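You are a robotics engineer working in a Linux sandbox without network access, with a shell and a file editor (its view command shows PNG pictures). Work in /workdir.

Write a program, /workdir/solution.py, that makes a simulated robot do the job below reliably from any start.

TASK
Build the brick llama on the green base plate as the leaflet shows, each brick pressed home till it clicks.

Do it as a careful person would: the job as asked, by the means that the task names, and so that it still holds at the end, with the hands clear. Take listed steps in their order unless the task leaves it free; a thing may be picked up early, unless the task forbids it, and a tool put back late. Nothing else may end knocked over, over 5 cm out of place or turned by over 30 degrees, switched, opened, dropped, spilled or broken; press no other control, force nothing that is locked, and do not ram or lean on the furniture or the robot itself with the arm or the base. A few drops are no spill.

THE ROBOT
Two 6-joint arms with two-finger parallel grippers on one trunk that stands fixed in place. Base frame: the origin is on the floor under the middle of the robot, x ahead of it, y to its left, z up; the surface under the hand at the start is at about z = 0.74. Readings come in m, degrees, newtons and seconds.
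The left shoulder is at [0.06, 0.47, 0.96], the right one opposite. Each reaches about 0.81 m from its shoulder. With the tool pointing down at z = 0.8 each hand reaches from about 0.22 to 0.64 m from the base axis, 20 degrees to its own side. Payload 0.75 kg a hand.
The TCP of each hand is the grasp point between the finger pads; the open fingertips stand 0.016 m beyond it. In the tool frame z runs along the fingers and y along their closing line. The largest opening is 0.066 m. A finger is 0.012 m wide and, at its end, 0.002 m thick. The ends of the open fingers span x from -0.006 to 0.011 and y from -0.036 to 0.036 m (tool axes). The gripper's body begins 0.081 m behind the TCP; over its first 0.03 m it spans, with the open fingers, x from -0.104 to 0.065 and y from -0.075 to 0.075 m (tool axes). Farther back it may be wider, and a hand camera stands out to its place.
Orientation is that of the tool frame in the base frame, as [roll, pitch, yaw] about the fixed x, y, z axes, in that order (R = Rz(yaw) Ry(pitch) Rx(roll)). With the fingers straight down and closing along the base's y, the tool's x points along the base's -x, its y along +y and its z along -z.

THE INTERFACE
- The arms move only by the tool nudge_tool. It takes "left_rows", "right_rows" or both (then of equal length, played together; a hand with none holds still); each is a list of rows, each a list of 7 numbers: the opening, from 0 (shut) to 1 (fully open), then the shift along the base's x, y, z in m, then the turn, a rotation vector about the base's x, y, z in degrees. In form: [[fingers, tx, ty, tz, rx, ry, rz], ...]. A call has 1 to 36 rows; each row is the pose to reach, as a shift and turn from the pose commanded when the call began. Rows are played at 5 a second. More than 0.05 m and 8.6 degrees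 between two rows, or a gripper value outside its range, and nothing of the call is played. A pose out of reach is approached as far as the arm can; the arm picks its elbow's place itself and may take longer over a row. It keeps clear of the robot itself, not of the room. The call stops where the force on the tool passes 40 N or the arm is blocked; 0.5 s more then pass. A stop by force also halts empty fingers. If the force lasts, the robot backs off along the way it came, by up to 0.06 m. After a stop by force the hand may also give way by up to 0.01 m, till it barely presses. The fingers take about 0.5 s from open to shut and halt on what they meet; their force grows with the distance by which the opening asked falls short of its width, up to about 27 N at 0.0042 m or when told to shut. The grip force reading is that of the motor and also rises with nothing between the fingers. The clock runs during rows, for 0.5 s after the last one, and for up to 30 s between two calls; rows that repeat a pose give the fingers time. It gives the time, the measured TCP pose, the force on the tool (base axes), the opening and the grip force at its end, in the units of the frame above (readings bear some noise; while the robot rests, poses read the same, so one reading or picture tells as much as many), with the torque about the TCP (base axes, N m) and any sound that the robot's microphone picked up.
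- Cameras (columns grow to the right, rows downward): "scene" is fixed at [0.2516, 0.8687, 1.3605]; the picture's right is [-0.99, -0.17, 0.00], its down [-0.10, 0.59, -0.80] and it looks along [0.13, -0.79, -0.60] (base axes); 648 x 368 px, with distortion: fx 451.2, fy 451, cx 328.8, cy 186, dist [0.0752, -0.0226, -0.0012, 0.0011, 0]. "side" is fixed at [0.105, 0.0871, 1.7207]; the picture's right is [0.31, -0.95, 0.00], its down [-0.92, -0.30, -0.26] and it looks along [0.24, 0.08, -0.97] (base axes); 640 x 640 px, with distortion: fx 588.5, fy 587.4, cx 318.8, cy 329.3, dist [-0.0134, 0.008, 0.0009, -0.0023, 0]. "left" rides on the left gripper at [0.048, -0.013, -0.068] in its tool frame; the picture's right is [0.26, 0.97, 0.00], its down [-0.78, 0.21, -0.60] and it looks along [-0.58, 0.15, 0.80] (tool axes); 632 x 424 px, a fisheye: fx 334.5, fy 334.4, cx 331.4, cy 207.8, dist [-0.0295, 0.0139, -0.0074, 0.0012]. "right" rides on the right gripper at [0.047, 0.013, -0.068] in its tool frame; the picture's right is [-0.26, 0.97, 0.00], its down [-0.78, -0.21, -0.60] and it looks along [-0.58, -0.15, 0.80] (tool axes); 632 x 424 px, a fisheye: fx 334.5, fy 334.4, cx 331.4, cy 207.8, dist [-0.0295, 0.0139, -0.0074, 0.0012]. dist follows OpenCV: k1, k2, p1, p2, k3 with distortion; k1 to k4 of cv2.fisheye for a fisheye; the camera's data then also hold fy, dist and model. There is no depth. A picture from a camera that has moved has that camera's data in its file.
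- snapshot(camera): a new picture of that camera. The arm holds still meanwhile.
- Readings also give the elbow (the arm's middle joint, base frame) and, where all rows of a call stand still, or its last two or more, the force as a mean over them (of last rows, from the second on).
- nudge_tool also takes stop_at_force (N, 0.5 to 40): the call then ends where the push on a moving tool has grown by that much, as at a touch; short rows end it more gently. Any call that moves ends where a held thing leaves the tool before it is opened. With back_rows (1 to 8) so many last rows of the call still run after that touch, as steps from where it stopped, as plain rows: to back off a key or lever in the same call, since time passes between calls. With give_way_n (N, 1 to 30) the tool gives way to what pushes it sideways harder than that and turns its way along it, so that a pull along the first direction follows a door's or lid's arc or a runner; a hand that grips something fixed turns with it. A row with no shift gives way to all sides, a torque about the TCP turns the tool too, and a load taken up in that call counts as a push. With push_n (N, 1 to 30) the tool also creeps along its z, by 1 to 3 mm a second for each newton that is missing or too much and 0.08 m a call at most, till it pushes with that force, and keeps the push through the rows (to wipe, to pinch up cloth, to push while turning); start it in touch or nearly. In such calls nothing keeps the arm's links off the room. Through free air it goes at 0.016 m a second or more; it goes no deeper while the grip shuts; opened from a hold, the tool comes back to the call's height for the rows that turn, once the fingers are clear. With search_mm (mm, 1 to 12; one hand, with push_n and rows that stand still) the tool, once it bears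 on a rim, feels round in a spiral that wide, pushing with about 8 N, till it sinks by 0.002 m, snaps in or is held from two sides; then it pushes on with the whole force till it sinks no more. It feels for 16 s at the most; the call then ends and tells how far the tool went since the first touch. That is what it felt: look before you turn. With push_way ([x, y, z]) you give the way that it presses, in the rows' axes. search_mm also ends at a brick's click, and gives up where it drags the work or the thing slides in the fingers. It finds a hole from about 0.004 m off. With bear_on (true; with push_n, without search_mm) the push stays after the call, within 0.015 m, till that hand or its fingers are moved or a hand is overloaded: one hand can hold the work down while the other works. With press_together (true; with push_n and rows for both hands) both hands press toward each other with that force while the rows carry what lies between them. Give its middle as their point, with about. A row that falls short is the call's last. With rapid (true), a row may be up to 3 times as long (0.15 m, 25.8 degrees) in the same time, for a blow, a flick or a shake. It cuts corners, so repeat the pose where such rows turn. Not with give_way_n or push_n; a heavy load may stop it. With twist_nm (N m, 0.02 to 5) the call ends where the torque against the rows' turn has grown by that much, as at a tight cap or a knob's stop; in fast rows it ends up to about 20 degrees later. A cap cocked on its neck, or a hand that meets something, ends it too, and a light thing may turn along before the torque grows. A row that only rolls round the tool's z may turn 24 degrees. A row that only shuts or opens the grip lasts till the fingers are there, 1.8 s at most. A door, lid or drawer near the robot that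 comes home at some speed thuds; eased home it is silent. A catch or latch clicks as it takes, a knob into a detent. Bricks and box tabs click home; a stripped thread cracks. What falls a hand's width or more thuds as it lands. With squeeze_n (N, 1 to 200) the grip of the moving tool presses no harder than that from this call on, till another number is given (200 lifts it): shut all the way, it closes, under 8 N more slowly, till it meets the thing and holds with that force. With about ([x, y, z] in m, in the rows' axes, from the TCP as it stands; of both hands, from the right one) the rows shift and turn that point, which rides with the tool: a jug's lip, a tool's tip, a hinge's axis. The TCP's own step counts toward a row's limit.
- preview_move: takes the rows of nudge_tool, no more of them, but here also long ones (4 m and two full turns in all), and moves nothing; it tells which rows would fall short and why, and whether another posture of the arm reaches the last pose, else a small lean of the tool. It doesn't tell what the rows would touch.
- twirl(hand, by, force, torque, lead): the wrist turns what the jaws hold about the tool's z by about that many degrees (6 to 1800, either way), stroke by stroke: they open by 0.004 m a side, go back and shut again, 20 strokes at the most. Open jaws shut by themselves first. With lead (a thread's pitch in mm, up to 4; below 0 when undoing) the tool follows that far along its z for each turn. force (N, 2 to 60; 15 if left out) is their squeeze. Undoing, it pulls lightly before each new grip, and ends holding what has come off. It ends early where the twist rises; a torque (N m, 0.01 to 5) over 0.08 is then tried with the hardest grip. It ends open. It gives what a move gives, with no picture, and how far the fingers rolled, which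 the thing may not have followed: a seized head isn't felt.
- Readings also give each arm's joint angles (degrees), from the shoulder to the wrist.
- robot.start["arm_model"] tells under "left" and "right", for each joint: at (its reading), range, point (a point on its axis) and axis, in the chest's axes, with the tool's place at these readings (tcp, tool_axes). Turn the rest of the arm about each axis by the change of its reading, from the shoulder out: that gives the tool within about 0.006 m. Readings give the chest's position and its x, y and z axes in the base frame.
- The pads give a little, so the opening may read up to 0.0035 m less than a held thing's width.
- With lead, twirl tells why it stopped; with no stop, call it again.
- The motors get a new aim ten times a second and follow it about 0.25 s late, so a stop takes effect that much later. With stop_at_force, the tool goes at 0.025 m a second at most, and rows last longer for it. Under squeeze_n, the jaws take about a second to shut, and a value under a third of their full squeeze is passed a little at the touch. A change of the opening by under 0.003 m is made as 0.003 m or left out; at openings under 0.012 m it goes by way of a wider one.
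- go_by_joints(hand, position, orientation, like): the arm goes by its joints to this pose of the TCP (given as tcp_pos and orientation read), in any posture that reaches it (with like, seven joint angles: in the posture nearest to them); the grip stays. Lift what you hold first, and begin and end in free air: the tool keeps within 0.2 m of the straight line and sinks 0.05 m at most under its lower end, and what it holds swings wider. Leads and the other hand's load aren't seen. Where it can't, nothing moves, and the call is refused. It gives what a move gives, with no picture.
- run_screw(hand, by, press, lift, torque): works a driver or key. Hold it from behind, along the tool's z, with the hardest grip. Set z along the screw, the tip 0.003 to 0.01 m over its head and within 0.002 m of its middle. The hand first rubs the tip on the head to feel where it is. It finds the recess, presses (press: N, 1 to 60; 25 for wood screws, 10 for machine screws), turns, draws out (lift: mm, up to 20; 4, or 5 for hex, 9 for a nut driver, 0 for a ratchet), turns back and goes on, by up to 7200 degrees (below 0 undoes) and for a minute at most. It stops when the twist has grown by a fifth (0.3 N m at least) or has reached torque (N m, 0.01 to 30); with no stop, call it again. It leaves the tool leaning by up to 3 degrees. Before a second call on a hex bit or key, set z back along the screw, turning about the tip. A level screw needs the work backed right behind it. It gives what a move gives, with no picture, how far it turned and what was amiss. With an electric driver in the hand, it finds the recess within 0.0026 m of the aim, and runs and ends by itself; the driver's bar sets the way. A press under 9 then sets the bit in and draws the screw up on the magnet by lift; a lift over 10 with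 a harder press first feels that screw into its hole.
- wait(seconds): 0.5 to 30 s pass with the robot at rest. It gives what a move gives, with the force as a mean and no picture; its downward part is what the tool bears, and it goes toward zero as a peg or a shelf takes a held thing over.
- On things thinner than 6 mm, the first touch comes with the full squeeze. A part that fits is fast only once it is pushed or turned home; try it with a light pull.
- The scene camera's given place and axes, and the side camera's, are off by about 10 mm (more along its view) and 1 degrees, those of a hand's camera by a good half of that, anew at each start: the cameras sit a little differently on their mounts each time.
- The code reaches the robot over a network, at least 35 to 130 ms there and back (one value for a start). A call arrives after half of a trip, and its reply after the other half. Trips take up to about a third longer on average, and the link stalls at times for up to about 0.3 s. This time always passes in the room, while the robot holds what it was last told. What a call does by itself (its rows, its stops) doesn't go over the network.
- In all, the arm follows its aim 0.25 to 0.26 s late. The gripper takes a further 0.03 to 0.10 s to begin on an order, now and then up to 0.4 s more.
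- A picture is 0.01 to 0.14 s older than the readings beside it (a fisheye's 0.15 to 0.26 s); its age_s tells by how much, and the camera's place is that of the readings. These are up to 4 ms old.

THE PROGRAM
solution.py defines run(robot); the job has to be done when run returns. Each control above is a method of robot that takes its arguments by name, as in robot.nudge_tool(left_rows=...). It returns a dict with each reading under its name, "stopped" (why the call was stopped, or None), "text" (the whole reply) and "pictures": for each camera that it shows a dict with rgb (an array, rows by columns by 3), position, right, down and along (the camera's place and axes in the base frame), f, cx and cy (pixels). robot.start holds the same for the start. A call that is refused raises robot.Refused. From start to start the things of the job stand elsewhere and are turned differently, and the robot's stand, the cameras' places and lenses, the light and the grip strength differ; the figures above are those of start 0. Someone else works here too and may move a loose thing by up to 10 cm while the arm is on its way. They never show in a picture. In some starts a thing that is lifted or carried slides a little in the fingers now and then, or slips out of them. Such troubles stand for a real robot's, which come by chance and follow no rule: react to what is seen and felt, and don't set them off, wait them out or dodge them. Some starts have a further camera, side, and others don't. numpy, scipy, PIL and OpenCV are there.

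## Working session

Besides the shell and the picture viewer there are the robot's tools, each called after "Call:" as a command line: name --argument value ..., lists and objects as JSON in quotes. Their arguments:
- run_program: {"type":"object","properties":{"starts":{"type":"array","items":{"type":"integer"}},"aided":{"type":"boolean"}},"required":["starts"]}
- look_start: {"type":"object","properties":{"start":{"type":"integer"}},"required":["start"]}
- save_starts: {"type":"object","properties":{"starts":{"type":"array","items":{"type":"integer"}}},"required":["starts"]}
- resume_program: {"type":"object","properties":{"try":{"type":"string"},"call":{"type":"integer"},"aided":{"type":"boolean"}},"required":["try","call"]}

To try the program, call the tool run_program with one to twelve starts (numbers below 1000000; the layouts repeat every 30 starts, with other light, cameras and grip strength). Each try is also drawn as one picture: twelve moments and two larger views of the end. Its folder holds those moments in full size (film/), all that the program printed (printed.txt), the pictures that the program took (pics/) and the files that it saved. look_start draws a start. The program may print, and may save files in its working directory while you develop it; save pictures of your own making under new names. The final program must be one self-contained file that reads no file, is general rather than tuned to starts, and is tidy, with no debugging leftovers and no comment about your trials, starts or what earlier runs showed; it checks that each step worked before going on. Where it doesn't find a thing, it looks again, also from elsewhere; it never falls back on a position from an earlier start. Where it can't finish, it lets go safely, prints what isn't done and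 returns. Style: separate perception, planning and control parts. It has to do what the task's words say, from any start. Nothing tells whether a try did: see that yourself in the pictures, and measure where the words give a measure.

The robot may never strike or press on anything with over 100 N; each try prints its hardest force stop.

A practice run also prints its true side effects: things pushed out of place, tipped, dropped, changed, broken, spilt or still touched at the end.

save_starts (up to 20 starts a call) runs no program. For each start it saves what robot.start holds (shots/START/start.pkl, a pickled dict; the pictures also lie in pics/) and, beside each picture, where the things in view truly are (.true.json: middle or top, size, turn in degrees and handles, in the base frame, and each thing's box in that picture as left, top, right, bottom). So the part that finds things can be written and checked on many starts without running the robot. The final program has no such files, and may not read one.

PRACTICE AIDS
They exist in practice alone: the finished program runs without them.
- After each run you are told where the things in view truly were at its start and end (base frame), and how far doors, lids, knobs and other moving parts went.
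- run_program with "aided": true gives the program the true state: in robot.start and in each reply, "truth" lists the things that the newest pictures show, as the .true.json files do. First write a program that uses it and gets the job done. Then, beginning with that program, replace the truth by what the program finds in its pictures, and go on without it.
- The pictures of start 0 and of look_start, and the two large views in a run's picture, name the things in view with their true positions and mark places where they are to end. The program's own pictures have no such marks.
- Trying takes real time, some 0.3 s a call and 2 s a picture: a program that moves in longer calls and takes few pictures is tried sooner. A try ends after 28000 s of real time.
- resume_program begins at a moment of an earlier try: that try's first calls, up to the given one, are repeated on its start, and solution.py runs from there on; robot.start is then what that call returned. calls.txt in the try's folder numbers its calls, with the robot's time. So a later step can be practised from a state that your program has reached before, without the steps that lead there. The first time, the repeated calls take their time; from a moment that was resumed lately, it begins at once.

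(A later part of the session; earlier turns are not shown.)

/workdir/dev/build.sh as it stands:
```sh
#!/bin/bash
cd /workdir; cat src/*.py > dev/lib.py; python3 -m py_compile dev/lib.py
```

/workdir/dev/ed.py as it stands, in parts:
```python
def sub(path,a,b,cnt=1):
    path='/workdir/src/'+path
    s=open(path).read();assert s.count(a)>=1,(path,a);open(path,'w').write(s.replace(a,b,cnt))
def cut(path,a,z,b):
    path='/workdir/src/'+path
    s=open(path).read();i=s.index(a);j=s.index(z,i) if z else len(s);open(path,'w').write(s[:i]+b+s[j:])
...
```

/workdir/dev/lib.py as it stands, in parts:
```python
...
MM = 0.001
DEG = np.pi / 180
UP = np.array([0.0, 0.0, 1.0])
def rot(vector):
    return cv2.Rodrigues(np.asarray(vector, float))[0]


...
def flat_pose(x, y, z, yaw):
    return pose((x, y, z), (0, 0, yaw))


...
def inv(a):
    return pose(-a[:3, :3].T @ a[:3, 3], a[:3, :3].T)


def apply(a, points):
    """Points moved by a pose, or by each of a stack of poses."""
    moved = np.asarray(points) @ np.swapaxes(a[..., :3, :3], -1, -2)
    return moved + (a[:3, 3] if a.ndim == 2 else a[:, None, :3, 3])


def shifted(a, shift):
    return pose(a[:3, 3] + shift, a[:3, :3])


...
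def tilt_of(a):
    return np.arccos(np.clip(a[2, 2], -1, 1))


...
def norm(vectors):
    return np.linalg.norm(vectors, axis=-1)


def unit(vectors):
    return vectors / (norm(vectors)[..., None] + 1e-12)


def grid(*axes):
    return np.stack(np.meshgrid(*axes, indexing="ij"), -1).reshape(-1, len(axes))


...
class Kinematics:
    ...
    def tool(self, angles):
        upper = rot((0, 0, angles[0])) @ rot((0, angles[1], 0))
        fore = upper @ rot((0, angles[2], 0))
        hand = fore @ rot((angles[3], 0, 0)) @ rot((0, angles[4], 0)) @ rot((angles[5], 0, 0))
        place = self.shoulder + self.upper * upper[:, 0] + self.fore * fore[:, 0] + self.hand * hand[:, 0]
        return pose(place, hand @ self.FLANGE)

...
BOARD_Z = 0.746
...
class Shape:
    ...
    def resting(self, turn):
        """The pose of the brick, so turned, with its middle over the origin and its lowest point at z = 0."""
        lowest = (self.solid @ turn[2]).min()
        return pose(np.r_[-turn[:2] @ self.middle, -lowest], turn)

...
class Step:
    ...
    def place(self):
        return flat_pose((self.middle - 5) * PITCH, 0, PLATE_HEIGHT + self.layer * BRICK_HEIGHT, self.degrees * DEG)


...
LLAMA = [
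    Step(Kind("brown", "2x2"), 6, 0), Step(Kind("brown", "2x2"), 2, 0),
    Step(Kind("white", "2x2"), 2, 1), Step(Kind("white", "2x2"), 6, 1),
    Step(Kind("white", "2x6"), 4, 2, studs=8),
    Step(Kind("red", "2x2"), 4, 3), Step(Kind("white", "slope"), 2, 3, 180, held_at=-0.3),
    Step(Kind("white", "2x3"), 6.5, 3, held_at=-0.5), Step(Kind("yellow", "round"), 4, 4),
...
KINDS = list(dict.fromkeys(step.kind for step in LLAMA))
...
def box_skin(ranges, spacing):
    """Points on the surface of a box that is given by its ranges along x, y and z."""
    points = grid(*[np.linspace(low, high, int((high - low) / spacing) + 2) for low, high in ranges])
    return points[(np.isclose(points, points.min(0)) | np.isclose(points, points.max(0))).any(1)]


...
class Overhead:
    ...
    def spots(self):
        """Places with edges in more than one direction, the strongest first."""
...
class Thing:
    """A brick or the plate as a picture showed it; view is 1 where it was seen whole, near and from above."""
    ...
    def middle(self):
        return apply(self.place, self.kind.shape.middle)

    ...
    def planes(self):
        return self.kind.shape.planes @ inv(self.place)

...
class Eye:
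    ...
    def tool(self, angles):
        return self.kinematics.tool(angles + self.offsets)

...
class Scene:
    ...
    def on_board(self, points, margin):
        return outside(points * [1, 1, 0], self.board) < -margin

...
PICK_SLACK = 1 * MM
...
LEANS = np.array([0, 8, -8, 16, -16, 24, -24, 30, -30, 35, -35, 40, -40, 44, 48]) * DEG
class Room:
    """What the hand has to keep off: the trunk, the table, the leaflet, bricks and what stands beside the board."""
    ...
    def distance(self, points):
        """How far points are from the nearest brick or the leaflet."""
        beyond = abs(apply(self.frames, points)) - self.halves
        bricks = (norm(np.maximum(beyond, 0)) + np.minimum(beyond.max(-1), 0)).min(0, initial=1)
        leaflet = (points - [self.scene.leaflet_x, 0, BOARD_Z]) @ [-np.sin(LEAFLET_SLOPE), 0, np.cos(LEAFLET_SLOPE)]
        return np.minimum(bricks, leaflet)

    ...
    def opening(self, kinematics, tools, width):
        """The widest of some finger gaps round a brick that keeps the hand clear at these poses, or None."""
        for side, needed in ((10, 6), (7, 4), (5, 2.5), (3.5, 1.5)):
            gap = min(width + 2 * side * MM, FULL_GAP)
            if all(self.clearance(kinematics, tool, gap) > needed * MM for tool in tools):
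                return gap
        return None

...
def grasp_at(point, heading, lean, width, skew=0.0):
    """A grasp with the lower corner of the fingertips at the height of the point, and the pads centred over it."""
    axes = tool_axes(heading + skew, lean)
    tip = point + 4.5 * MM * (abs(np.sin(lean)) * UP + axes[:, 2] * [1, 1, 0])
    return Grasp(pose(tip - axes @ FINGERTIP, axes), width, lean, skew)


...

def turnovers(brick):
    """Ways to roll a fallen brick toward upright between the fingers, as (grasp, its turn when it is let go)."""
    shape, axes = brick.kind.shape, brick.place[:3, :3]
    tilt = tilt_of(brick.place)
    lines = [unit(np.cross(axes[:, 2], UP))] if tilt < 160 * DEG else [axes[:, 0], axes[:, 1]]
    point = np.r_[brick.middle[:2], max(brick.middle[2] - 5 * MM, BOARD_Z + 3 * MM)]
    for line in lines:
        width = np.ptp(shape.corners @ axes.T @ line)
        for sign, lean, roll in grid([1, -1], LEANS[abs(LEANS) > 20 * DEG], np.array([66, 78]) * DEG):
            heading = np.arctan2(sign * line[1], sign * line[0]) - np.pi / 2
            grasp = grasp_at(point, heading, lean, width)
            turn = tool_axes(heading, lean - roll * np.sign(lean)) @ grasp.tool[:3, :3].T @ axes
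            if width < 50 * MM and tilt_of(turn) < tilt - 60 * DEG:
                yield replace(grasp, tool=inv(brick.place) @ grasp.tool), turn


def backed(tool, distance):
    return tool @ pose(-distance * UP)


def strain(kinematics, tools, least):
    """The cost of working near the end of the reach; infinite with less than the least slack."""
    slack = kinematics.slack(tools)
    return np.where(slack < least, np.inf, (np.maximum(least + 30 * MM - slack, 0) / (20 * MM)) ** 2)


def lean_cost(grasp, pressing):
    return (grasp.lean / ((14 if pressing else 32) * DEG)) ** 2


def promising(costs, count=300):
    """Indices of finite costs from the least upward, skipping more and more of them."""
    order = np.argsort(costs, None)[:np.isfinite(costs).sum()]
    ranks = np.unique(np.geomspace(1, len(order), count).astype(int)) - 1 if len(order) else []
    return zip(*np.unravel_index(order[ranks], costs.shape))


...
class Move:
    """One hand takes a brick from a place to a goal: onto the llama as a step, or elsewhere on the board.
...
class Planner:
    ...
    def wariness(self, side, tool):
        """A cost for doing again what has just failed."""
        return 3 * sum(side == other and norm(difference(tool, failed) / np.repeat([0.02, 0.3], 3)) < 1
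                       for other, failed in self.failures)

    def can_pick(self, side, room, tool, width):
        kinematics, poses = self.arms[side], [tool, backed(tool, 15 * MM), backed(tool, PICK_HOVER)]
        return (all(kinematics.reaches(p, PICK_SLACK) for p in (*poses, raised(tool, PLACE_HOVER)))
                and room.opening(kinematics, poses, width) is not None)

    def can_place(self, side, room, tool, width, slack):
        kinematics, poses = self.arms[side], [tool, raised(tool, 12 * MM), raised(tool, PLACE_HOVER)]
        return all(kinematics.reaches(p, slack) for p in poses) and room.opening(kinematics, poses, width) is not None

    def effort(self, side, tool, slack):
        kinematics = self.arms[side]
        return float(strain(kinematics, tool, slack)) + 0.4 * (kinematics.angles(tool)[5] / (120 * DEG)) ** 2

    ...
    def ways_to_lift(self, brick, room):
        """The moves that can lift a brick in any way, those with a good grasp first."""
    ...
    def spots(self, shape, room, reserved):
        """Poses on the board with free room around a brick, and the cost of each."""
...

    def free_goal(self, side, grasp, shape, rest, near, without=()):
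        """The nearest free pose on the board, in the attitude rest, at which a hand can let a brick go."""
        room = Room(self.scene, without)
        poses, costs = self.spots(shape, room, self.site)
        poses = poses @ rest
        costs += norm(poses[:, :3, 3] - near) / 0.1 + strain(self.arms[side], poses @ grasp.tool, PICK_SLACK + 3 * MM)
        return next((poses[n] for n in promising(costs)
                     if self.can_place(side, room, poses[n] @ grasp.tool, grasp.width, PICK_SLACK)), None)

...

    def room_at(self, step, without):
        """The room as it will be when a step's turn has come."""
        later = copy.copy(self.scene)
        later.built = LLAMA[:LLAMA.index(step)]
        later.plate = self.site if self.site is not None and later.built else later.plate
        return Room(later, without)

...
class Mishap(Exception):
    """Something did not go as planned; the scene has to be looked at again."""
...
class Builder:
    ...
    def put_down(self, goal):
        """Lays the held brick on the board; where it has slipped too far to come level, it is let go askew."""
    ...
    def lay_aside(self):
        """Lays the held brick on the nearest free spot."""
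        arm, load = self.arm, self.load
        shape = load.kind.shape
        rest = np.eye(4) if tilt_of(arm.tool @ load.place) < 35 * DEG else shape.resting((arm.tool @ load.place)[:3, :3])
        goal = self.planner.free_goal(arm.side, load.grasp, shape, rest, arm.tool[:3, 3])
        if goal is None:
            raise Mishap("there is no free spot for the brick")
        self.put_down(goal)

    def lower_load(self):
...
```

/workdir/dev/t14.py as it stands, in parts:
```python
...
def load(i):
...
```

```bash
cd /workdir && cat src/b_kit.py
```

```text
# =============================================================================
# The kit: shapes of the bricks, the leaflet's llama and the robot's hand
# =============================================================================

PITCH = 16 * MM
BRICK_HEIGHT = 19.2 * MM
PLATE_HEIGHT = 6.4 * MM
STUD_HEIGHT = 4.0 * MM
STUD_RADIUS = 4.63 * MM
HOLE_RADIUS = 2.89 * MM
WALL = 3.0 * MM
TUBE_RADII = 4.6 * MM, 6.5 * MM
SLOPE_LIP = 7.3 * MM
TABLE_Z = 0.740
BOARD_Z = 0.746

# Sorts of edge: a plain one, a stud's hole, rim and foot, and a round wall's limb, which shows only in silhouette.
EDGE, HOLE, RIM, FOOT, LIMB = range(5)


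@dataclass(eq=False)
class Outline:
    """Points on the edges of a thing, and the convex solids that may hide them."""

    points: np.ndarray
    tangents: np.ndarray
    outward: np.ndarray
    kinds: np.ndarray
    owners: np.ndarray
    solids: list = field(default_factory=list)

    @classmethod
    def of(cls, points, tangents, outward, kind):
        spread = [np.broadcast_to(v, points.shape) for v in (tangents, outward)]
        return cls(points, *spread, np.full(len(points), kind), np.zeros(len(points), int))

    @classmethod
    def line(cls, a, b, kind=EDGE, outward=(0, 0, 0), spacing=2.5 * MM):
        count = max(1, int(norm(b - a) / spacing))
        share = (np.arange(count)[:, None] + 0.5) / count
        return cls.of(a + share * (b - a), unit(b - a), outward, kind)

    @classmethod
    def ring(cls, centre, radius, count, kind):
        angle = np.arange(count) * 2 * np.pi / count
        out = np.c_[np.cos(angle), np.sin(angle), 0 * angle]
        return cls.of(centre + radius * out, np.cross(UP, out), out, kind)

    @classmethod
    def joined(cls, pieces):
        columns = zip(*[(p.points, p.tangents, p.outward, p.kinds, p.owners + i) for i, p in enumerate(pieces)])
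        return cls(*map(np.concatenate, columns), [s for p in pieces for s in p.solids])

    def moved(self, by):
        turn = by[:3, :3].T
        return Outline(apply(by, self.points), self.tangents @ turn, self.outward @ turn, self.kinds,
                       self.owners, [s @ inv(by) for s in self.solids])

    def only(self, which):
        return Outline(self.points[which], self.tangents[which], self.outward[which], self.kinds[which],
                       self.owners[which], self.solids)


class Shape:
    """A brick with its origin under its middle and x along its length; a slope falls toward +x."""

    def __init__(self, length, width, form="box"):
        self.form = form
        self.height = PLATE_HEIGHT if form == "plate" else BRICK_HEIGHT
        self.half = np.array([length, width]) * PITCH / 2 - (0.45 if form == "round" else 0.27) * MM
        self.turns = 1 if form == "slope" else 4 if length == width else 2
        cells = grid(np.arange(length) - (length - 1) / 2, np.arange(width) - (width - 1) / 2) * PITCH
        cells = cells[cells[:, 0] < 0] if form == "slope" else cells
        self.studs = np.c_[cells, np.full(len(cells), self.height)]
        self.corners, pieces = self.cylinder() if form == "round" else self.prism()
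        for stud in self.studs:
            top = stud + STUD_HEIGHT * UP
            pieces += [Outline.ring(top, HOLE_RADIUS, 10, HOLE), Outline.ring(top, STUD_RADIUS, 12, RIM),
                       Outline.ring(stud, STUD_RADIUS, 12, FOOT)]
        pieces += [] if form == "plate" else self.underside(length, width)
        self.planes = hull_planes(self.corners)
        self.solid = np.r_[self.corners, self.studs + STUD_HEIGHT * UP]
        self.outline = Outline.joined(pieces)
        self.outline.owners[:] = 0
        self.outline.solids = [self.planes]
        self.sketch = self.outline.only(slice(None, None, 2))
        self.middle = self.height / 2 * UP
        self.box = grid(*np.c_[-self.half, self.half], [0, self.height + STUD_HEIGHT])
        inner = grid(*[np.linspace(3 * MM - h, h - 3 * MM, int(h / (3 * MM))) for h in self.half],
                     np.linspace(3 * MM, self.height - 2 * MM, 3))
        self.filling = inner[outside(inner, self.planes) < -1.5 * MM]

    def cylinder(self):
        rings = [Outline.ring(z * UP, self.half[0], 36, EDGE) for z in (0, self.height)]
        limbs = [Outline.line(low, high, LIMB, unit(low)) for low, high in zip(*(ring.points for ring in rings))]
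        return np.concatenate([ring.points[::2] for ring in rings]), rings + limbs

    def prism(self):
        (a, b), h = self.half, self.height
        front = [(a, SLOPE_LIP), (0, h)] if self.form == "slope" else [(a, h)]
        profile = [(-a, 0), (a, 0), *front, (-a, h)]
        corners = np.array([[x, y, z] for y in (-b, b) for x, z in profile])
        n = len(profile)
        pairs = [pair for i in range(n) for pair in ((i, (i + 1) % n), (n + i, n + (i + 1) % n), (i, n + i))]
        return corners, [Outline.line(corners[i], corners[j]) for i, j in pairs]

    def underside(self, length, width):
        """The inner edge of the wall, and the tubes between the studs' places."""
        corners = np.c_[(self.half - WALL) * [[1, 1], [-1, 1], [-1, -1], [1, -1]], np.zeros(4)]
        wall = [Outline.line(a, b) for a, b in zip(corners, np.roll(corners, 1, 0))] * (self.form != "round")
        tubes = grid(np.arange(1, length) - length / 2, np.arange(1, width) - width / 2, [0]) * PITCH
        return wall + [Outline.ring(tube, radius, 14, kind) for tube in tubes
                       for radius, kind in zip(TUBE_RADII, (HOLE, RIM))]

    def alike(self):
        """The turns after which the brick looks the same."""
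        return [flat_pose(0, 0, 0, 2 * np.pi * k / self.turns) for k in range(self.turns)]

    def turned_like(self, place, other):
        """Of the poses that look like place, the one that is turned most like the other."""
        return max((place @ turn for turn in self.alike()), key=lambda p: (p[:3, :3] * other[:3, :3]).sum())

    def resting(self, turn):
        """The pose of the brick, so turned, with its middle over the origin and its lowest point at z = 0."""
        lowest = (self.solid @ turn[2]).min()
        return pose(np.r_[-turn[:2] @ self.middle, -lowest], turn)

    def fallen(self):
        """The ways in which the brick can lie on a side or on its studs."""
        turns = [(90, 0, 0), (180, 0, 0)] + [(0, -90, 0)] * (self.turns < 4)
        turns += [(-90, 0, 0), (0, 135, 0)] * (self.form == "slope")
        return [self.resting(rot(np.array(turn) * DEG)) for turn in turns]


SHAPES = {"2x2": Shape(2, 2), "2x3": Shape(3, 2), "2x6": Shape(6, 2), "1x2": Shape(2, 1),
          "slope": Shape(2, 2, "slope"), "round": Shape(2, 2, "round"), "plate": Shape(10, 4, "plate")}


@dataclass(frozen=True)
class Kind:
    colour: str
    form: str

    @property
    def shape(self):
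        return SHAPES[self.form]

    def __str__(self):
        return f"{self.colour} {self.form}"


@dataclass(frozen=True)
class Step:
    """A brick of the llama: its middle in studs from the plate's tail end, its layer and its turn.

    It is held that many studs along its length from its middle, over what bears it, and goes onto so many studs.
    On the overhanging neck, the push is slanted by some degrees toward the tail so that it levers nothing off.
    """

    kind: Kind
    middle: float
    layer: int
    degrees: int = 0
    held_at: float = 0
    studs: int = 4
    slant: int = 0

    @property
    def place(self):
        return flat_pose((self.middle - 5) * PITCH, 0, PLATE_HEIGHT + self.layer * BRICK_HEIGHT, self.degrees * DEG)


PLATE = Kind("green", "plate")
LLAMA = [
    Step(Kind("brown", "2x2"), 6, 0), Step(Kind("brown", "2x2"), 2, 0),
    Step(Kind("white", "2x2"), 2, 1), Step(Kind("white", "2x2"), 6, 1),
    Step(Kind("white", "2x6"), 4, 2, studs=8),
    Step(Kind("red", "2x2"), 4, 3), Step(Kind("white", "slope"), 2, 3, 180, held_at=-0.3),
    Step(Kind("white", "2x3"), 6.5, 3, held_at=-0.5), Step(Kind("yellow", "round"), 4, 4),
    Step(Kind("pink", "2x2"), 7, 4, slant=6), Step(Kind("white", "2x2"), 7, 5, slant=8),
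    Step(Kind("beige", "2x3"), 7.5, 6, held_at=-0.5, slant=8), Step(Kind("brown", "1x2"), 6.5, 7, 90, studs=2),
    Step(Kind("white", "slope"), 8, 7, held_at=-0.3, slant=14),
]
KINDS = list(dict.fromkeys(step.kind for step in LLAMA))


def model_parts(steps):
    """The plate and the bricks of these steps, as shapes with their poses on the plate."""
    return [(PLATE.shape, np.eye(4))] + [(step.kind.shape, step.place) for step in steps]


def model_outline(steps):
    return Outline.joined([shape.outline.moved(place) for shape, place in model_parts(steps)])


# A finger in the tool frame, in mm, with y counted outward from its gripping face.
FINGER_EDGES = [((8.4, 0.4, 16), (-0.3, 0.3, 16), (0, -1, 0)),
                ((-0.3, 0.3, 16), (-13.6, 4.0, -20), (-1, -1, 0)),
                ((9.5, 2.5, 16), (16.5, 18.5, -20), (1, 1, 1))]
FINGER_SECTIONS = [(16, (-0.5, 9.5), (0, 2.5)), (-20, (-14, 17), (2.5, 18.5)), (-72, (-35, 34), (0, 43))]
FULL_GAP = 66 * MM
FINGERTIP = np.array([4.0, 0.0, 16.0]) * MM
# The rest of the hand as boxes, in mm: finger rail, brackets, camera and wrist.
HAND_BOXES = [((-40, 40), (-76, 76), (-130, -76)), ((-104, 65), (-32, 32), (-140, -81)),
              ((32, 66), (-28, 28), (-81, -58)), ((-40, 40), (-40, 40), (-240, -140))]


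def at_finger(points_mm, gap, sign):
    return (np.asarray(points_mm, float) * MM + [0, gap / 2, 0]) * [1, sign, 1]


def finger_outline(gap):
    lines = [Outline.line(*at_finger([a, b], gap, sign), HOLE, np.multiply(out, [1, sign, 1]), 2 * MM)
             for sign in (-1, 1) for a, b, out in FINGER_EDGES]
    return Outline.joined(lines)


def finger_solids(gap):
    sections = [grid(xs, ys, [z]) for z, xs, ys in FINGER_SECTIONS]
    return [hull_planes(at_finger(np.r_[a, b], gap, sign))
            for sign in (-1, 1) for a, b in zip(sections, sections[1:])]


def box_skin(ranges, spacing):
    """Points on the surface of a box that is given by its ranges along x, y and z."""
    points = grid(*[np.linspace(low, high, int((high - low) / spacing) + 2) for low, high in ranges])
    return points[(np.isclose(points, points.min(0)) | np.isclose(points, points.max(0))).any(1)]


@lru_cache
def hand_points(gap):
    """Points on the hand in the tool frame, each with the room that it is to keep around it."""
    heights, xs, ys = (np.array(column)[::-1] for column in zip(*FINGER_SECTIONS))
    finger = np.concatenate([grid(*[np.linspace(*[np.interp(z, heights, span[:, end]) for end in (0, 1)], count)
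                                    for span, count in ((xs, 3), (ys, 2))], [z])
                             for z in (16, 12, 8, 4, 0, -6, -12, -20, -32, -45, -58, -72)])
    fingers = np.concatenate([at_finger(finger, gap, sign) for sign in (-1, 1)])
    body = np.concatenate([box_skin(box, 24) for box in HAND_BOXES]) * MM
    points = np.r_[fingers, body]
    return points, np.interp(-points[:, 2], [0, 60 * MM], [0, 6 * MM])
```

```bash
cd /workdir && cat dev/ed.py && grep -n "class Thing" -A48 src/d_detect.py && cat dev/sim.py | head -70
```

```text
def sub(path,a,b,cnt=1):
    path='/workdir/src/'+path
    s=open(path).read();assert s.count(a)>=1,(path,a);open(path,'w').write(s.replace(a,b,cnt))
def cut(path,a,z,b):
    path='/workdir/src/'+path
    s=open(path).read();i=s.index(a);j=s.index(z,i) if z else len(s);open(path,'w').write(s[:i]+b+s[j:])
A,B,C,D,E,F,G,H,I='a_geometry.py b_kit.py c_fit.py d_detect.py e_calibrate.py f_scene.py g_plan.py h_arm.py i_build.py'.split()
83:class Thing:
84-    """A brick or the plate as a picture showed it; view is 1 where it was seen whole, near and from above."""
85-
86-    kind: Kind
87-    place: np.ndarray
88-    quality: float = 1.0
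89-    evidence: float = 0.0
90-    view: float = 1.0
91-
92-    @property
93-    def middle(self):
94-        return apply(self.place, self.kind.shape.middle)
95-
96-    @property
97-    def upright(self):
98-        return tilt_of(self.place) < 35 * DEG
99-
100-    @property
101-    def planes(self):
102-        return self.kind.shape.planes @ inv(self.place)
103-
104-    def gap_to(self, points):
105-        return outside(points, self.planes)
106-
107-    def overlaps(self, other):
108-        if norm(self.middle - other.middle) > norm(self.kind.shape.half) + norm(other.kind.shape.half):
109-            return False
110-        level = shifted(other.place, (self.middle - other.middle) * UP)
111-        return (self.gap_to(apply(level, other.kind.shape.filling)) < 0).mean() > 0.08
112-
113-
114-def judged(picture, kind, fit):
115-    """A fit as a thing, weighed by how well its edges and its colour agree with the picture."""
116-    shape = kind.shape
117-    filling = apply(fit.place, shape.filling)
118-    clear = picture.shows(filling)
119-    purity = (picture.colours_at(filling[clear]) == kind.colour).sum() / max(clear.sum(), 1)
120-    trust = EDGE_TRUST[fit.seen.kinds]
121-    evidence = fit.evidence() - trust.sum() * max(0.9 - purity, 0)
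122-    sight = picture.eye[:3, 3] - fit.place[:3, 3]
123-    view = clear.mean() ** 2 * min(0.15 / norm(sight), 1) * min(unit(sight)[2] / 0.75, 1)
124-    return Thing(kind, fit.place, fit.quality() * np.interp(purity, [0, 0.9], [0.4, 1]), evidence, view)
125-
126-
127-def stands_out(picture, thing):
128-    """Whether what lies round a brick in the picture is mostly of another colour."""
129-    eye = picture.eye[:3, 3]
130-    around = apply(thing.place, box_skin(thing.kind.shape.box[[0, -1]].T + [-5 * MM, 5 * MM], 6 * MM))
131-    around = around[~hidden(2 * around - eye, eye, thing.planes, 2 * MM) & picture.shows(around)]
from t6 import *
def truth_scene(i):
    sc=Scene();tr=[(tkind(t),t) for t in things(i) if tkind(t)]
    sc.loose=[Thing(k,level_pose(t),evidence=50) for k,t in tr if k!=PLATE];sc.plate=[level_pose(t) for k,t in tr if k==PLATE][0]
    P=np.array([t['centre'][:2] for k,t in tr]);b=BOARDS.get(i)
    x0,yc=b
    sc.board=np.insert(hull_planes(grid([x0,x0+0.33],[yc-0.25,yc+0.25])),2,0,axis=1);sc.leaflet_x=x0+0.40
    xs,ys=(np.arange(a,b+0.05,sc.CELL) for a,b in AREA.T);C=grid(xs,ys,[0]);sc.heights=np.where((abs(C[:,1]-yc+0.015)<0.285),BOARD_Z,np.where(C[:,1]>yc,BULKY_Z,CLOTH_Z)).reshape(len(xs),-1);return sc
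BOARDS=pickle.load(open('/workdir/dev/boards.pkl','rb'))
def level_pose(t): return flat_pose(*t['centre'][:2],BOARD_Z,np.radians(t['yaw']))
def simulate(i,verbose=False):
    sc=truth_scene(i);K={s:Kinematics(start(i),s) for s in('left','right')};pl=Planner(sc,K);out='';t0=time.time();n=0
    while sc.to_do and n<45:
        m=pl.next_move();n+=1
        if m is None: out+=' STUCK %s'%sc.to_do[0].kind;break
        tag=m.side[0]+('%d'%round(m.grasp.lean/DEG) if m.grasp.lean else '')+('s%d'%round(m.grasp.skew/DEG) if m.grasp.skew else '')
        if m.brick is None: sc.plate=m.goal@inv(m.step.place);out+=' [PLATE %s %s %d]'%(tag,np.round(sc.plate[:2,3],2),yaw_of(sc.plate)/DEG)
        elif m.step: sc.loose.remove(m.brick);sc.built.append(m.step);out+=' '+tag.upper()
        else: m.brick.place=m.goal;out+=' (%s)'%tag
    print(i,n,'%.0fs'%(time.time()-t0),out,flush=True);return sc,pl
if __name__=='__main__':
    for i in map(int,sys.argv[1:]): simulate(i)
```

```bash
cd /workdir && cat > /tmp/e1.py <<'EOF'
import sys; sys.path.insert(0,'/workdir/dev')
from ed import *
sub(B,'''    def fallen(self):
''','''    def settled(self, place):
        """Where the brick comes to lie when it is let go at that place: on the face that looks down the most."""
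        face = min(self.planes[:, :3] @ place[:3, :3].T, key=lambda normal: normal[2])
        turn = rot(unit(np.cross(UP, face)) * np.arccos(min(-face[2], 1))) @ place[:3, :3]
        return shifted(self.resting(turn), np.r_[apply(place, self.middle)[:2], BOARD_Z])

    def fallen(self):
''')
cut(G,'def turnovers(brick):','def backed(','''def fallen_grasps(brick, skews=(0,)):
    """The grasps of a fallen brick across its upright faces."""
    shape, axes, tilt = brick.kind.shape, brick.place[:3, :3], tilt_of(brick.place)
    lines = [axes[:, 0], axes[:, 1]] if tilt > 160 * DEG else [unit(np.cross(axes[:, 2], UP))]
    lines += [axes[:, 2]] * (tilt < 105 * DEG and shape.form != "slope")
    point = np.r_[brick.middle[:2], max(brick.middle[2] - 5 * MM, BOARD_Z + 3 * MM)]
    for line in lines:
        for sign, lean, skew in grid([1, -1], LEANS, skews):
            width = np.ptp(shape.solid @ axes.T @ line) / np.cos(skew) + 20 * MM * abs(np.tan(skew))
            grasp = grasp_at(point, np.arctan2(sign * line[1], sign * line[0]) - np.pi / 2, lean, width, skew)
            if width < 50 * MM:
                yield replace(grasp, tool=inv(brick.place) @ grasp.tool)


def turnovers(brick):
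    """Ways to roll a fallen brick toward upright between the fingers, as (grasp, its turn when it is let go)."""
    for grasp in fallen_grasps(brick):
        closing_line = (brick.place @ grasp.tool)[:3, 1]
        for roll in np.array([66, 78] if abs(grasp.lean) > 20 * DEG else []) * DEG:
            turn = rot(closing_line * roll * np.sign(grasp.lean)) @ brick.place[:3, :3]
            if tilt_of(turn) < tilt_of(brick.place) - 60 * DEG:
                yield grasp, turn


def shiftings(brick):
    """Ways to carry a fallen brick as it lies, in the form of turnovers."""
    return ((grasp, brick.place[:3, :3]) for grasp in fallen_grasps(brick, np.array([0, -15, 15]) * DEG))


''')
cut(G,'    def free_goal(self','    def room_at(','''    def free_goals(self, side, grasp, shape, rest, near, room):
        """Free poses on the board, in the attitude rest, at which a hand can let a brick go; the nearest first."""
        poses, costs = self.spots(shape, room, self.site)
        poses = poses @ rest
        costs += norm(poses[:, :3, 3] - near) / 0.1 + strain(self.arms[side], poses @ grasp.tool, PICK_SLACK + 3 * MM)
        return (poses[n] for n in promising(costs, 100)
                if self.can_place(side, room, poses[n] @ grasp.tool, grasp.width, PICK_SLACK))

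    def ways_to_handle(self, brick, room, ways, slack=PICK_SLACK):
        """Of ways (grasp, turn) with a fallen brick, those that a hand can take, as (side, grasp, turn)."""
        options = [(self.effort(side, brick.place @ grasp.tool, slack) + lean_cost(grasp, False) + 8 * tilt_of(turn)
                    + 20 * abs(grasp.skew) + self.wariness(side, brick.place @ grasp.tool), side, grasp, turn)
                   for grasp, turn in ways for side in self.arms]
        return ((side, grasp, turn) for cost, side, grasp, turn in sorted(options, key=lambda option: option[0])
                if cost < np.inf and self.can_pick(side, room, brick.place @ grasp.tool, grasp.width))

    def lies_handy(self, brick, room):
        """Whether a brick could be lifted or, if it is not upright, turned over with reach to spare."""
        if brick.upright:
            return any(self.ways_to_lift(brick, room))
        return any(self.ways_to_handle(brick, room, turnovers(brick), 20 * MM))

    def turn_over(self, brick):
        """A move that rolls a fallen brick toward upright or, failing that, lays it where this can be done."""
        shape, room = brick.kind.shape, Room(self.scene, [brick])
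        for ways in (turnovers, shiftings):
            for side, grasp, turn in islice(self.ways_to_handle(brick, room, ways(brick)), 6):
                for goal in self.free_goals(side, grasp, shape, shape.resting(turn), brick.middle, room):
                    if self.lies_handy(Thing(brick.kind, shape.settled(goal)), room):
                        return Move(side, brick, brick.place, grasp, goal)
        return None

''')
sub(I,'''        goal = self.planner.free_goal(arm.side, load.grasp, shape, rest, arm.tool[:3, 3])
        if goal is None:
            raise Mishap("there is no free spot for the brick")
        self.put_down(goal)
''','''        for goal in self.planner.free_goals(arm.side, load.grasp, shape, rest, arm.tool[:3, 3], Room(self.scene)):
            return self.put_down(goal)
        raise Mishap("there is no free spot for the brick")
''')
EOF
python3 /tmp/e1.py && dev/build.sh && cat > dev/t51.py <<'EOF'
from dev import *
import lib
def sim(p,t,verbose=True):
    out=''
    for k in range(5):
        if t.upright: return out+' OK'
        t0=time.time();m=p.turn_over(t)
        if m is None: return out+' STUCK(%.0fs)'%(time.time()-t0)
        t.place=t.kind.shape.settled(m.goal)
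        out+=' %s l%.0f s%.0f w%.0f ->%s/%.0f(%.0fs)'%(m.side[0],m.grasp.lean/DEG,m.grasp.skew/DEG,m.grasp.width*1e3,(t.middle[:2]*1e3).round().astype(int).tolist(),tilt_of(t.place)/DEG,time.time()-t0)
    return out+' LONG'
if __name__=='__main__':
  for f in ['runs/036_start33/state_266.pkl','runs/036_start52/state_073.pkl']:
    b=pickle.load(open('/workdir/'+f,'rb'));b.scene.built=LLAMA[:len(b.scene.built)]
    for t in b.scene.loose:
        if not t.upright: print(t.kind,sim(b.planner,t))
EOF
cd dev && python3 t51.py
```

```text
Traceback (most recent call last):
  File "/workdir/dev/t51.py", line 16, in <module>
    if not t.upright: print(t.kind,sim(b.planner,t))
                                   ~~~^^^^^^^^^^^^^
  File "/workdir/dev/t51.py", line 7, in sim
    t0=time.time();m=p.turn_over(t)
                     ~~~~~~~~~~~^^^
  File "/workdir/dev/lib.py", line 1513, in turn_over
    for side, grasp, turn in islice(self.ways_to_handle(brick, room, ways(brick)), 6):
                                    ~~~~~~~~~~~~~~~~~~~^^^^^^^^^^^^^^^^^^^^^^^^^^
  File "/workdir/dev/lib.py", line 1499, in ways_to_handle
    for grasp, turn in ways for side in self.arms]
                       ^^^^
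  File "/workdir/dev/lib.py", line 1342, in turnovers
    for grasp in fallen_grasps(brick):
                 ~~~~~~~~~~~~~^^^^^^^
  File "/workdir/dev/lib.py", line 1330, in fallen_grasps
    lines += [axes[:, 2]] * (tilt < 105 * DEG and shape.form != "slope")
             ~~~~~~~~~~~~~^~~~~~~~~~~~~~~~~~~~~~~~~~~~~~~~~~~~~~~~~~~~~~
TypeError: can't multiply sequence by non-int of type 'numpy.bool'
```

```bash
cd /workdir && cat > /tmp/e1.py <<'EOF'
import sys; sys.path.insert(0,'/workdir/dev')
from ed import *
sub(G,'''    lines += [axes[:, 2]] * (tilt < 105 * DEG and shape.form != "slope")
''','''    if tilt < 105 * DEG and shape.form != "slope":
        lines.append(axes[:, 2])
''')
EOF
python3 /tmp/e1.py && dev/build.sh && cd dev && python3 t51.py && cat > t52.py <<'EOF'
from t51 import *
import glob,random
seed=int(sys.argv[1]);rng=np.random.default_rng(seed);random.seed(seed)
files=sorted(glob.glob('/workdir/runs/03[34]_start*/state_*.pkl'))
for n in range(int(sys.argv[2])):
    f=random.choice(files);b=pickle.load(open(f,'rb'));sc=b.scene;sc.built=LLAMA[:len(sc.built)]
    if not sc.loose or sc.plate is None: continue
    t=random.choice(sc.loose);sh=t.kind.shape;rests=sh.fallen();k=rng.integers(len(rests))
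    room=Room(sc,[t])
    while True:
        src=t.middle if rng.random()<0.5 else sc.plate[:3,3]
        xy=src[:2]+rng.normal(0,0.04,2)
        pl=flat_pose(*xy,BOARD_Z,rng.uniform(0,6.28))@rests[k]
        if room.distance(apply(pl,box_skin(sh.box[[0,-1]].T,5*MM))).min()>3*MM and sc.on_board(pl[None,:3,3],0)[0]: break
    t.place=pl;d=room.distance(apply(pl,box_skin(sh.box[[0,-1]].T,5*MM))).min()
    print(f.split('/')[-2][4:],len(sc.built),t.kind,k,(xy*1e3).round().astype(int),'free %.0f'%(d*1e3),sim(b.planner,t),flush=True)
EOF
(python3 t52.py 1 30 > /tmp/o1 & python3 t52.py 2 30 > /tmp/o2; wait; cat /tmp/o1 /tmp/o2)
```

```text
white slope  r l0 s0 w32 ->[320, -90]/143(0s) r l-24 s0 w31 ->[320, -90]/90(0s) r l-30 s0 w31 ->[320, -90]/0(1s) OK
brown 2x2  r l35 s0 w23 ->[530, -60]/90(0s) r l-30 s0 w31 ->[530, -45]/0(1s) OK
start38 9 brown 1x2 1 [600 225] free 38  l l-35 s0 w31 ->[410, 315]/90(1s) l l-30 s0 w31 ->[410, 315]/0(0s) OK
start32 12 brown 1x2 1 [288 136] free 9  l l16 s0 w31 ->[290, 210]/180(0s) l l-30 s0 w31 ->[485, 60]/90(1s) r l40 s0 w31 ->[485, 45]/0(0s) OK
start38 7 white 2x6 2 [273 332] free 65  l l0 s0 w31 ->[335, 330]/90(0s) l l-24 s0 w31 ->[335, 345]/0(0s) OK
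start53 4 red 2x2 1 [650 229] free 7  l l35 s15 w38 ->[485, 210]/180(0s) l l-24 s0 w31 ->[485, 210]/90(0s) l l24 s0 w31 ->[485, 210]/0(0s) OK
start57 8 white 2x2 1 [ 639 -144] free 45  r l35 s0 w31 ->[425, -120]/90(1s) r l-30 s0 w31 ->[440, -105]/0(0s) OK
start41 8 white 2x2 1 [422 -52] free 76  r l-24 s0 w31 ->[425, -45]/90(1s) l l24 s0 w31 ->[425, -45]/0(1s) OK
start53 9 pink 2x2 0 [310  70] free 24  l l-30 s0 w31 ->[320, 30]/0(0s) OK
start39 8 brown 1x2 0 [323 107] free 26  l l0 s0 w23 ->[350, 210]/90(0s) l l-30 s0 w31 ->[350, 210]/0(1s) OK
start57 1 brown 2x2 1 [661 -33] free 26  STUCK(0s)
start32 0 brown 2x2 0 [ 333 -110] free 18  r l-30 s0 w31 ->[305, -105]/0(1s) OK
start53 3 brown 1x2 0 [416 156] free 40  l l-30 s0 w31 ->[425, 150]/0(1s) OK
start41 11 brown 1x2 0 [348 156] free 47  l l-24 s0 w31 ->[335, 150]/90(0s) l l-30 s0 w31 ->[335, 150]/0(0s) OK
start38 3 white 2x2 0 [346 -45] free 101  r l0 s0 w31 ->[335, -45]/90(0s) l l24 s0 w31 ->[380, 0]/0(1s) OK
start32 4 white 2x6 0 [468 223] free 50  STUCK(3s)
start32 3 white slope 3 [478  55] free 38  l l8 s0 w31 ->[485, 105]/90(0s) l l-30 s0 w31 ->[500, 75]/0(1s) OK
start54 4 white 2x6 1 [658 334] free 13  l l24 s0 w31 ->[455, 345]/90(0s) l l-24 s0 w31 ->[440, 375]/0(0s) OK
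start39 7 brown 1x2 0 [329 106] free 27  l l0 s0 w31 ->[350, 210]/90(0s) l l-30 s0 w31 ->[350, 210]/0(0s) OK
start41 9 beige 2x3 2 [ 515 -112] free 16  r l-30 s0 w31 ->[560, -30]/0(1s) OK
start32 4 brown 1x2 2 [313 252] free 4  l l0 s0 w15 ->[290, 210]/90(0s) l l-30 s0 w15 ->[305, 180]/0(0s) OK
start41 10 brown 1x2 0 [312 336] free 104  l l-30 s0 w31 ->[305, 330]/0(0s) OK
start53 10 brown 1x2 2 [441 -70] free 34  r l8 s0 w23 ->[455, -45]/90(0s) r l-30 s0 w15 ->[530, -15]/0(1s) OK
start39 1 pink 2x2 0 [552 289] free 61  l l-30 s0 w31 ->[560, 285]/0(1s) OK
start57 12 white slope 0 [340 151] free 42  l l8 s0 w31 ->[350, 180]/90(0s) l l-30 s0 w31 ->[350, 180]/0(1s) OK
start53 5 beige 2x3 0 [ 363 -219] free 40  r l0 s0 w47 ->[320, -210]/90(0s) r l-24 s0 w47 ->[320, -195]/0(1s) OK
start32 2 red 2x2 0 [286 -65] free 59  r l0 s0 w31 ->[305, -90]/90(0s) r l-30 s0 w31 ->[305, -90]/0(1s) OK
start54 7 brown 1x2 1 [327 363] free 86  l l-24 s0 w15 ->[350, 375]/90(0s) l l40 s0 w15 ->[350, 375]/0(1s) OK
start38 2 beige 2x3 2 [373 264] free 29  l l-30 s0 w31 ->[350, 240]/0(1s) OK
start57 4 red 2x2 0 [449 165] free 7  l l-30 s0 w31 ->[395, 225]/0(0s) OK
start38 7 white 2x2 0 [577  27] free 61  l l44 s0 w23 ->[560, 0]/90(0s) r l40 s0 w31 ->[560, -15]/0(0s) OK
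start53 12 white slope 4 [318 140] free 87  l l0 s0 w31 ->[320, 135]/143(0s) l l-24 s0 w31 ->[320, 120]/90(0s) l l0 s0 w31 ->[320, 105]/90(2s) l l0 s0 w31 ->[320, 90]/90(2s) l l0 s0 w31 ->[320, 105]/90(2s) LONG
start32 10 beige 2x3 2 [ 363 -151] free 157  r l-30 s0 w31 ->[365, -150]/0(1s) OK
start38 1 brown 2x2 0 [601 131] free 16  l l24 s0 w31 ->[470, 0]/90(0s) r l40 s0 w31 ->[485, 15]/0(2s) OK
start41 1 white slope 2 [449 338] free 26  l l-30 s0 w31 ->[425, 285]/0(1s) OK
start57 11 white slope 0 [527  32] free 45  STUCK(0s)
start46 0 white 2x2 1 [315  88] free 6  l l-24 s0 w31 ->[350, -120]/90(1s) r l-30 s0 w31 ->[350, -120]/0(1s) OK
start41 8 brown 1x2 2 [302 330] free 115  l l0 s0 w23 ->[305, 330]/90(0s) l l-30 s0 w15 ->[305, 330]/0(0s) OK
start32 6 white slope 1 [450  46] free 23  l l-24 s0 w31 ->[320, -165]/90(1s) r l40 s0 w31 ->[320, -165]/0(2s) OK
start53 0 red 2x2 0 [590 213] free 4  l l8 s0 w23 ->[485, 210]/90(0s) l l-30 s0 w31 ->[485, 210]/0(1s) OK
start39 9 beige 2x3 0 [ 544 -135] free 7  r l16 s0 w23 ->[410, -105]/90(0s) r l-30 s0 w47 ->[395, -105]/0(1s) OK
start39 5 beige 2x3 0 [476  37] free 18  l l-30 s0 w47 ->[560, 75]/0(1s) OK
start53 2 brown 1x2 0 [441 170] free 62  l l-40 s0 w31 ->[440, 165]/0(1s) OK
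start46 3 white 2x6 2 [601 190] free 35  l l-24 s0 w31 ->[575, 165]/0(1s) OK
start32 4 red 2x2 1 [318 199] free 6  l l-24 s0 w31 ->[305, -90]/90(0s) r l-30 s0 w31 ->[305, -90]/0(1s) OK
start53 5 white 2x2 0 [440 106] free 17  l l-30 s0 w31 ->[470, 75]/0(1s) OK
start39 7 white slope 4 [524 246] free 10  l l-24 s0 w31 ->[455, 240]/90(0s) l l24 s0 w31 ->[455, 240]/0(1s) OK
start54 1 beige 2x3 1 [388 163] free 18  l l-24 s0 w31 ->[365, 195]/90(0s) l l-30 s0 w31 ->[365, 240]/0(0s) OK
start54 7 beige 2x3 2 [400 197] free 49  l l-30 s0 w31 ->[395, 210]/0(1s) OK
start41 12 white slope 0 [434 356] free 102  l l-30 s0 w31 ->[440, 330]/0(1s) OK
start32 3 beige 2x3 2 [275 140] free 16  l l-30 s0 w31 ->[305, 195]/0(1s) OK
start46 12 white slope 1 [265  67] free 36  l l-24 s0 w31 ->[290, 180]/90(1s) l l-24 s0 w31 ->[290, 180]/0(1s) OK
start38 9 brown 1x2 0 [381 347] free 73  l l-24 s0 w31 ->[380, 345]/0(0s) OK
start53 13 white slope 4 [385  79] free 147  l l-24 s0 w31 ->[380, 75]/90(0s) l l0 s0 w31 ->[380, 60]/90(2s) r l24 s0 w31 ->[395, 75]/0(1s) OK
start53 13 white slope 4 [323  21] free 90  r l-24 s0 w31 ->[365, 105]/90(1s) l l-30 s0 w31 ->[365, 105]/0(1s) OK
start53 3 white slope 1 [371   6] free 27  r l-24 s0 w31 ->[395, 30]/90(1s) l l-30 s0 w31 ->[395, 30]/0(1s) OK
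start54 1 white 2x3 2 [604 222] free 6  l l16 s0 w23 ->[575, 300]/90(1s) l l-30 s0 w31 ->[455, 360]/0(1s) OK
start39 3 white slope 4 [513 242] free 16  l l-24 s0 w31 ->[485, 225]/90(0s) l l-24 s0 w31 ->[485, 225]/0(1s) OK
start39 1 white 2x2 0 [407 -44] free 27  r l0 s0 w23 ->[395, -60]/90(2s) r l-30 s0 w31 ->[395, -60]/0(1s) OK
start53 3 yellow round 0 [397 -82] free 5  r l0 s0 w23 ->[320, -30]/90(0s) l l-30 s0 w31 ->[380, -30]/0(1s) OK
start39 10 white 2x2 0 [354 -69] free 51  r l-30 s0 w31 ->[380, -90]/0(0s) OK
start57 9 brown 1x2 1 [340  93] free 33  l l0 s0 w31 ->[335, 75]/180(2s) l l-24 s0 w15 ->[350, 240]/90(1s) l l24 s0 w15 ->[350, 240]/0(0s) OK
```

```bash
cd /workdir && cat > /tmp/e1.py <<'EOF'
import sys; sys.path.insert(0,'/workdir/dev')
from ed import *
sub(G,'''    if tilt < 105 * DEG and shape.form != "slope":
        lines.append(axes[:, 2])
    point = np.r_[brick.middle[:2], max(brick.middle[2] - 5 * MM, BOARD_Z + 3 * MM)]
''','''    if tilt < 105 * DEG:
        lines.append(axes[:, 2])
    point = brick.middle - 5 * MM * (UP + axes[:, 0] * (shape.form == "slope"))
    point[2] = max(point[2], BOARD_Z + 3 * MM)
''')
EOF
python3 /tmp/e1.py && dev/build.sh && cd dev && cat > t53.py <<'EOF'
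from t51 import *
import glob
f=sorted(glob.glob('/workdir/runs/034_start53/state_*.pkl'))[-3];b=pickle.load(open(f,'rb'));sc=b.scene;sc.built=LLAMA[:len(sc.built)];p=b.planner
for kind in [k for k in KINDS if k.colour in('white','yellow') or k.form=='1x2']:
  sh=kind.shape
  for k,rest in enumerate(sh.fallen()):
    sc.loose=[];sc.plate=None;room=Room(sc)
    t=Thing(kind,flat_pose(0.42,0.3,BOARD_Z,0.3)@rest);ok=set()
    for g,turn in turnovers(t):
        goal=shifted(sh.resting(turn),[0.42,0.3,BOARD_Z])
        a=room.opening(p.arms['left'],[t.place@g.tool],g.width);c=room.opening(p.arms['left'],[goal@g.tool],g.width)
        ok.add((round(g.lean/DEG),round(g.width*1e3),round(tilt_of(turn)/DEG),'pick' if a is None else 'goal' if c is None else 'ok'))
    print(kind,k,' '.join('%d/%d>%d'%o[:3] for o in sorted(ok) if o[3]=='ok'),'  | no:',' '.join('%d>%d%s'%(o[0],o[2],o[3][0]) for o in sorted(ok) if o[3]!='ok'))
EOF
python3 t53.py
```

```text
white 2x2 0 48/31>24   | no: -40>12g -40>24g -35>12g -35>24g -30>12g -30>24g -24>12g -24>24g 24>12g 24>24g 30>12g 30>24g 35>12g 35>24g 40>12g 40>24g 44>12g 44>24g 48>12g
white 2x2 1 -40/31>114 44/31>114 48/31>114   | no: -40>102g -40>102p -40>114g -40>114p -35>102g -35>102p -35>114g -35>114p -30>102g -30>102p -30>114g -30>114p -24>102g -24>102p -24>114g -24>114p 24>102g 24>102p 24>114g 24>114p 30>102g 30>102p 30>114g 30>114p 35>102g 35>102p 35>114g 35>114p 40>102g 40>102p 40>114g 40>114p 44>102g 44>102p 44>114g 44>114p 48>102g 48>102p 48>114g 48>114p
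white 2x6 0    | no: 
white 2x6 1 -40/31>114 40/31>114 44/31>114 48/31>114   | no: -40>102g -40>102p -40>114p -35>102g -35>102p -35>114g -35>114p -30>102g -30>102p -30>114g -30>114p -24>102g -24>102p -24>114g -24>114p 24>102g 24>102p 24>114g 24>114p 30>102g 30>102p 30>114g 30>114p 35>102g 35>102p 35>114g 35>114p 40>102g 40>102p 40>114p 44>102g 44>102p 44>114p 48>102g 48>102p 48>114p
white 2x6 2 48/31>24   | no: -40>12g -40>24g -35>12g -35>24g -30>12g -30>24g -24>12g -24>24g 24>12g 24>24g 30>12g 30>24g 35>12g 35>24g 40>12g 40>24g 44>12g 44>24g 48>12g
white slope 0 48/31>24   | no: -40>12g -40>24g -35>12g -35>24g -30>12g -30>24g -24>12g -24>24g 24>12g 24>24g 30>12g 30>24g 35>12g 35>24g 40>12g 40>24g 44>12g 44>24g 48>12g
white slope 1 -40/31>114 44/31>114 48/31>114   | no: -40>102g -40>102p -40>114g -40>114p -35>102g -35>102p -35>114g -35>114p -30>102g -30>102p -30>114g -30>114p -24>102g -24>102p -24>114g -24>114p 24>102g 24>102p 24>114g 24>114p 30>102g 30>102p 30>114g 30>114p 35>102g 35>102p 35>114g 35>114p 40>102g 40>102p 40>114g 40>114p 44>102g 44>102p 44>114g 44>114p 48>102g 48>102p 48>114g 48>114p
white slope 2    | no: -40>12g -40>24g -35>12g -35>24g -30>12g -30>24g -24>12g -24>24g 24>12g 24>24g 30>12g 30>24g 35>12g 35>24g 40>12g 40>24g 44>12g 44>24g 48>12g 48>24g
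white slope 3 24/31>24   | no: -40>12p -40>24p -35>12p -35>24p -30>12p -30>24p -24>12p -24>24p 24>12g 30>12p 30>24p 35>12p 35>24p 40>12p 40>24p 44>12p 44>24p 48>12p 48>24p
white slope 4    | no: -40>57p -40>69p -35>57p -35>69p -30>57p -30>69p -24>57p -24>69p 24>57p 24>69p 30>57p 30>69p 35>57p 35>69p 40>57p 40>69p 44>57p 44>69p 48>57p 48>69p
white 2x3 0    | no: -40>12g -40>24g -35>12g -35>24g -30>12g -30>24g -24>12g -24>24g 24>12g 24>24g 30>12g 30>24g 35>12g 35>24g 40>12g 40>24g 44>12g 44>24g 48>12g 48>24g
white 2x3 1 44/47>114   | no: -40>102g -40>102p -40>114g -40>114p -40>102g -40>102p -40>114g -40>114p -35>102g -35>102p -35>114g -35>114p -35>102g -35>102p -35>114g -35>114p -30>102g -30>102p -30>114g -30>114p -30>102g -30>102p -30>114g -30>114p -24>102g -24>102p -24>114g -24>114p -24>102g -24>102p -24>114g -24>114p 24>102g 24>102p 24>114g 24>114p 24>102g 24>102p 24>114g 24>114p 30>102g 30>102p 30>114g 30>114p 30>102g 30>102p 30>114g 30>114p 35>102g 35>102p 35>114g 35>114p 35>102g 35>102p 35>114g 35>114p 40>102g 40>102p 40>114g 40>114p 40>102g 40>102p 40>114g 40>114p 44>102g 44>102p 44>114g 44>114p 44>102g 44>102p 44>114p 48>102g 48>102p 48>114g 48>114p 48>102g 48>102p 48>114g 48>114p
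white 2x3 2    | no: -40>12g -40>24g -35>12g -35>24g -30>12g -30>24g -24>12g -24>24g 24>12g 24>24g 30>12g 30>24g 35>12g 35>24g 40>12g 40>24g 44>12g 44>24g 48>12g 48>24g
yellow round 0 48/31>24   | no: -40>12g -40>24g -35>12g -35>24g -30>12g -30>24g -24>12g -24>24g 24>12g 24>24g 30>12g 30>24g 35>12g 35>24g 40>12g 40>24g 44>12g 44>24g 48>12g
yellow round 1 44/31>114 48/31>114   | no: -40>102g -40>102p -40>114g -40>114p -35>102g -35>102p -35>114g -35>114p -30>102g -30>102p -30>114g -30>114p -24>102g -24>102p -24>114g -24>114p 24>102g 24>102p 24>114g 24>114p 30>102g 30>102p 30>114g 30>114p 35>102g 35>102p 35>114g 35>114p 40>102g 40>102p 40>114g 40>114p 44>102g 44>102p 44>114g 44>114p 48>102g 48>102p 48>114g 48>114p
brown 1x2 0 48/31>24   | no: -40>12g -40>24g -35>12g -35>24g -30>12g -30>24g -24>12g -24>24g 24>12g 24>24g 30>12g 30>24g 35>12g 35>24g 40>12g 40>24g 44>12g 44>24g 48>12g
brown 1x2 1    | no: -40>102g -40>102p -40>114g -40>114p -40>102g -40>102p -40>114g -40>114p -35>102g -35>102p -35>114g -35>114p -35>102g -35>102p -35>114g -35>114p -30>102g -30>102p -30>114g -30>114p -30>102g -30>102p -30>114g -30>114p -24>102g -24>102p -24>114g -24>114p -24>102g -24>102p -24>114g -24>114p 24>102g 24>102p 24>114g 24>114p 24>102g 24>102p 24>114g 24>114p 30>102g 30>102p 30>114g 30>114p 30>102g 30>102p 30>114g 30>114p 35>102g 35>102p 35>114g 35>114p 35>102g 35>102p 35>114g 35>114p 40>102g 40>102p 40>114g 40>114p 40>102g 40>102p 40>114g 40>114p 44>102g 44>102p 44>114g 44>114p 44>102g 44>102p 44>114g 44>114p 48>102g 48>102p 48>114g 48>114p 48>102g 48>102p 48>114g 48>114p
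brown 1x2 2    | no: -40>12g -40>24g -35>12g -35>24g -30>12g -30>24g -24>12g -24>24g 24>12g 24>24g 30>12g 30>24g 35>12g 35>24g 40>12g 40>24g 44>12g 44>24g 48>12g 48>24g
```

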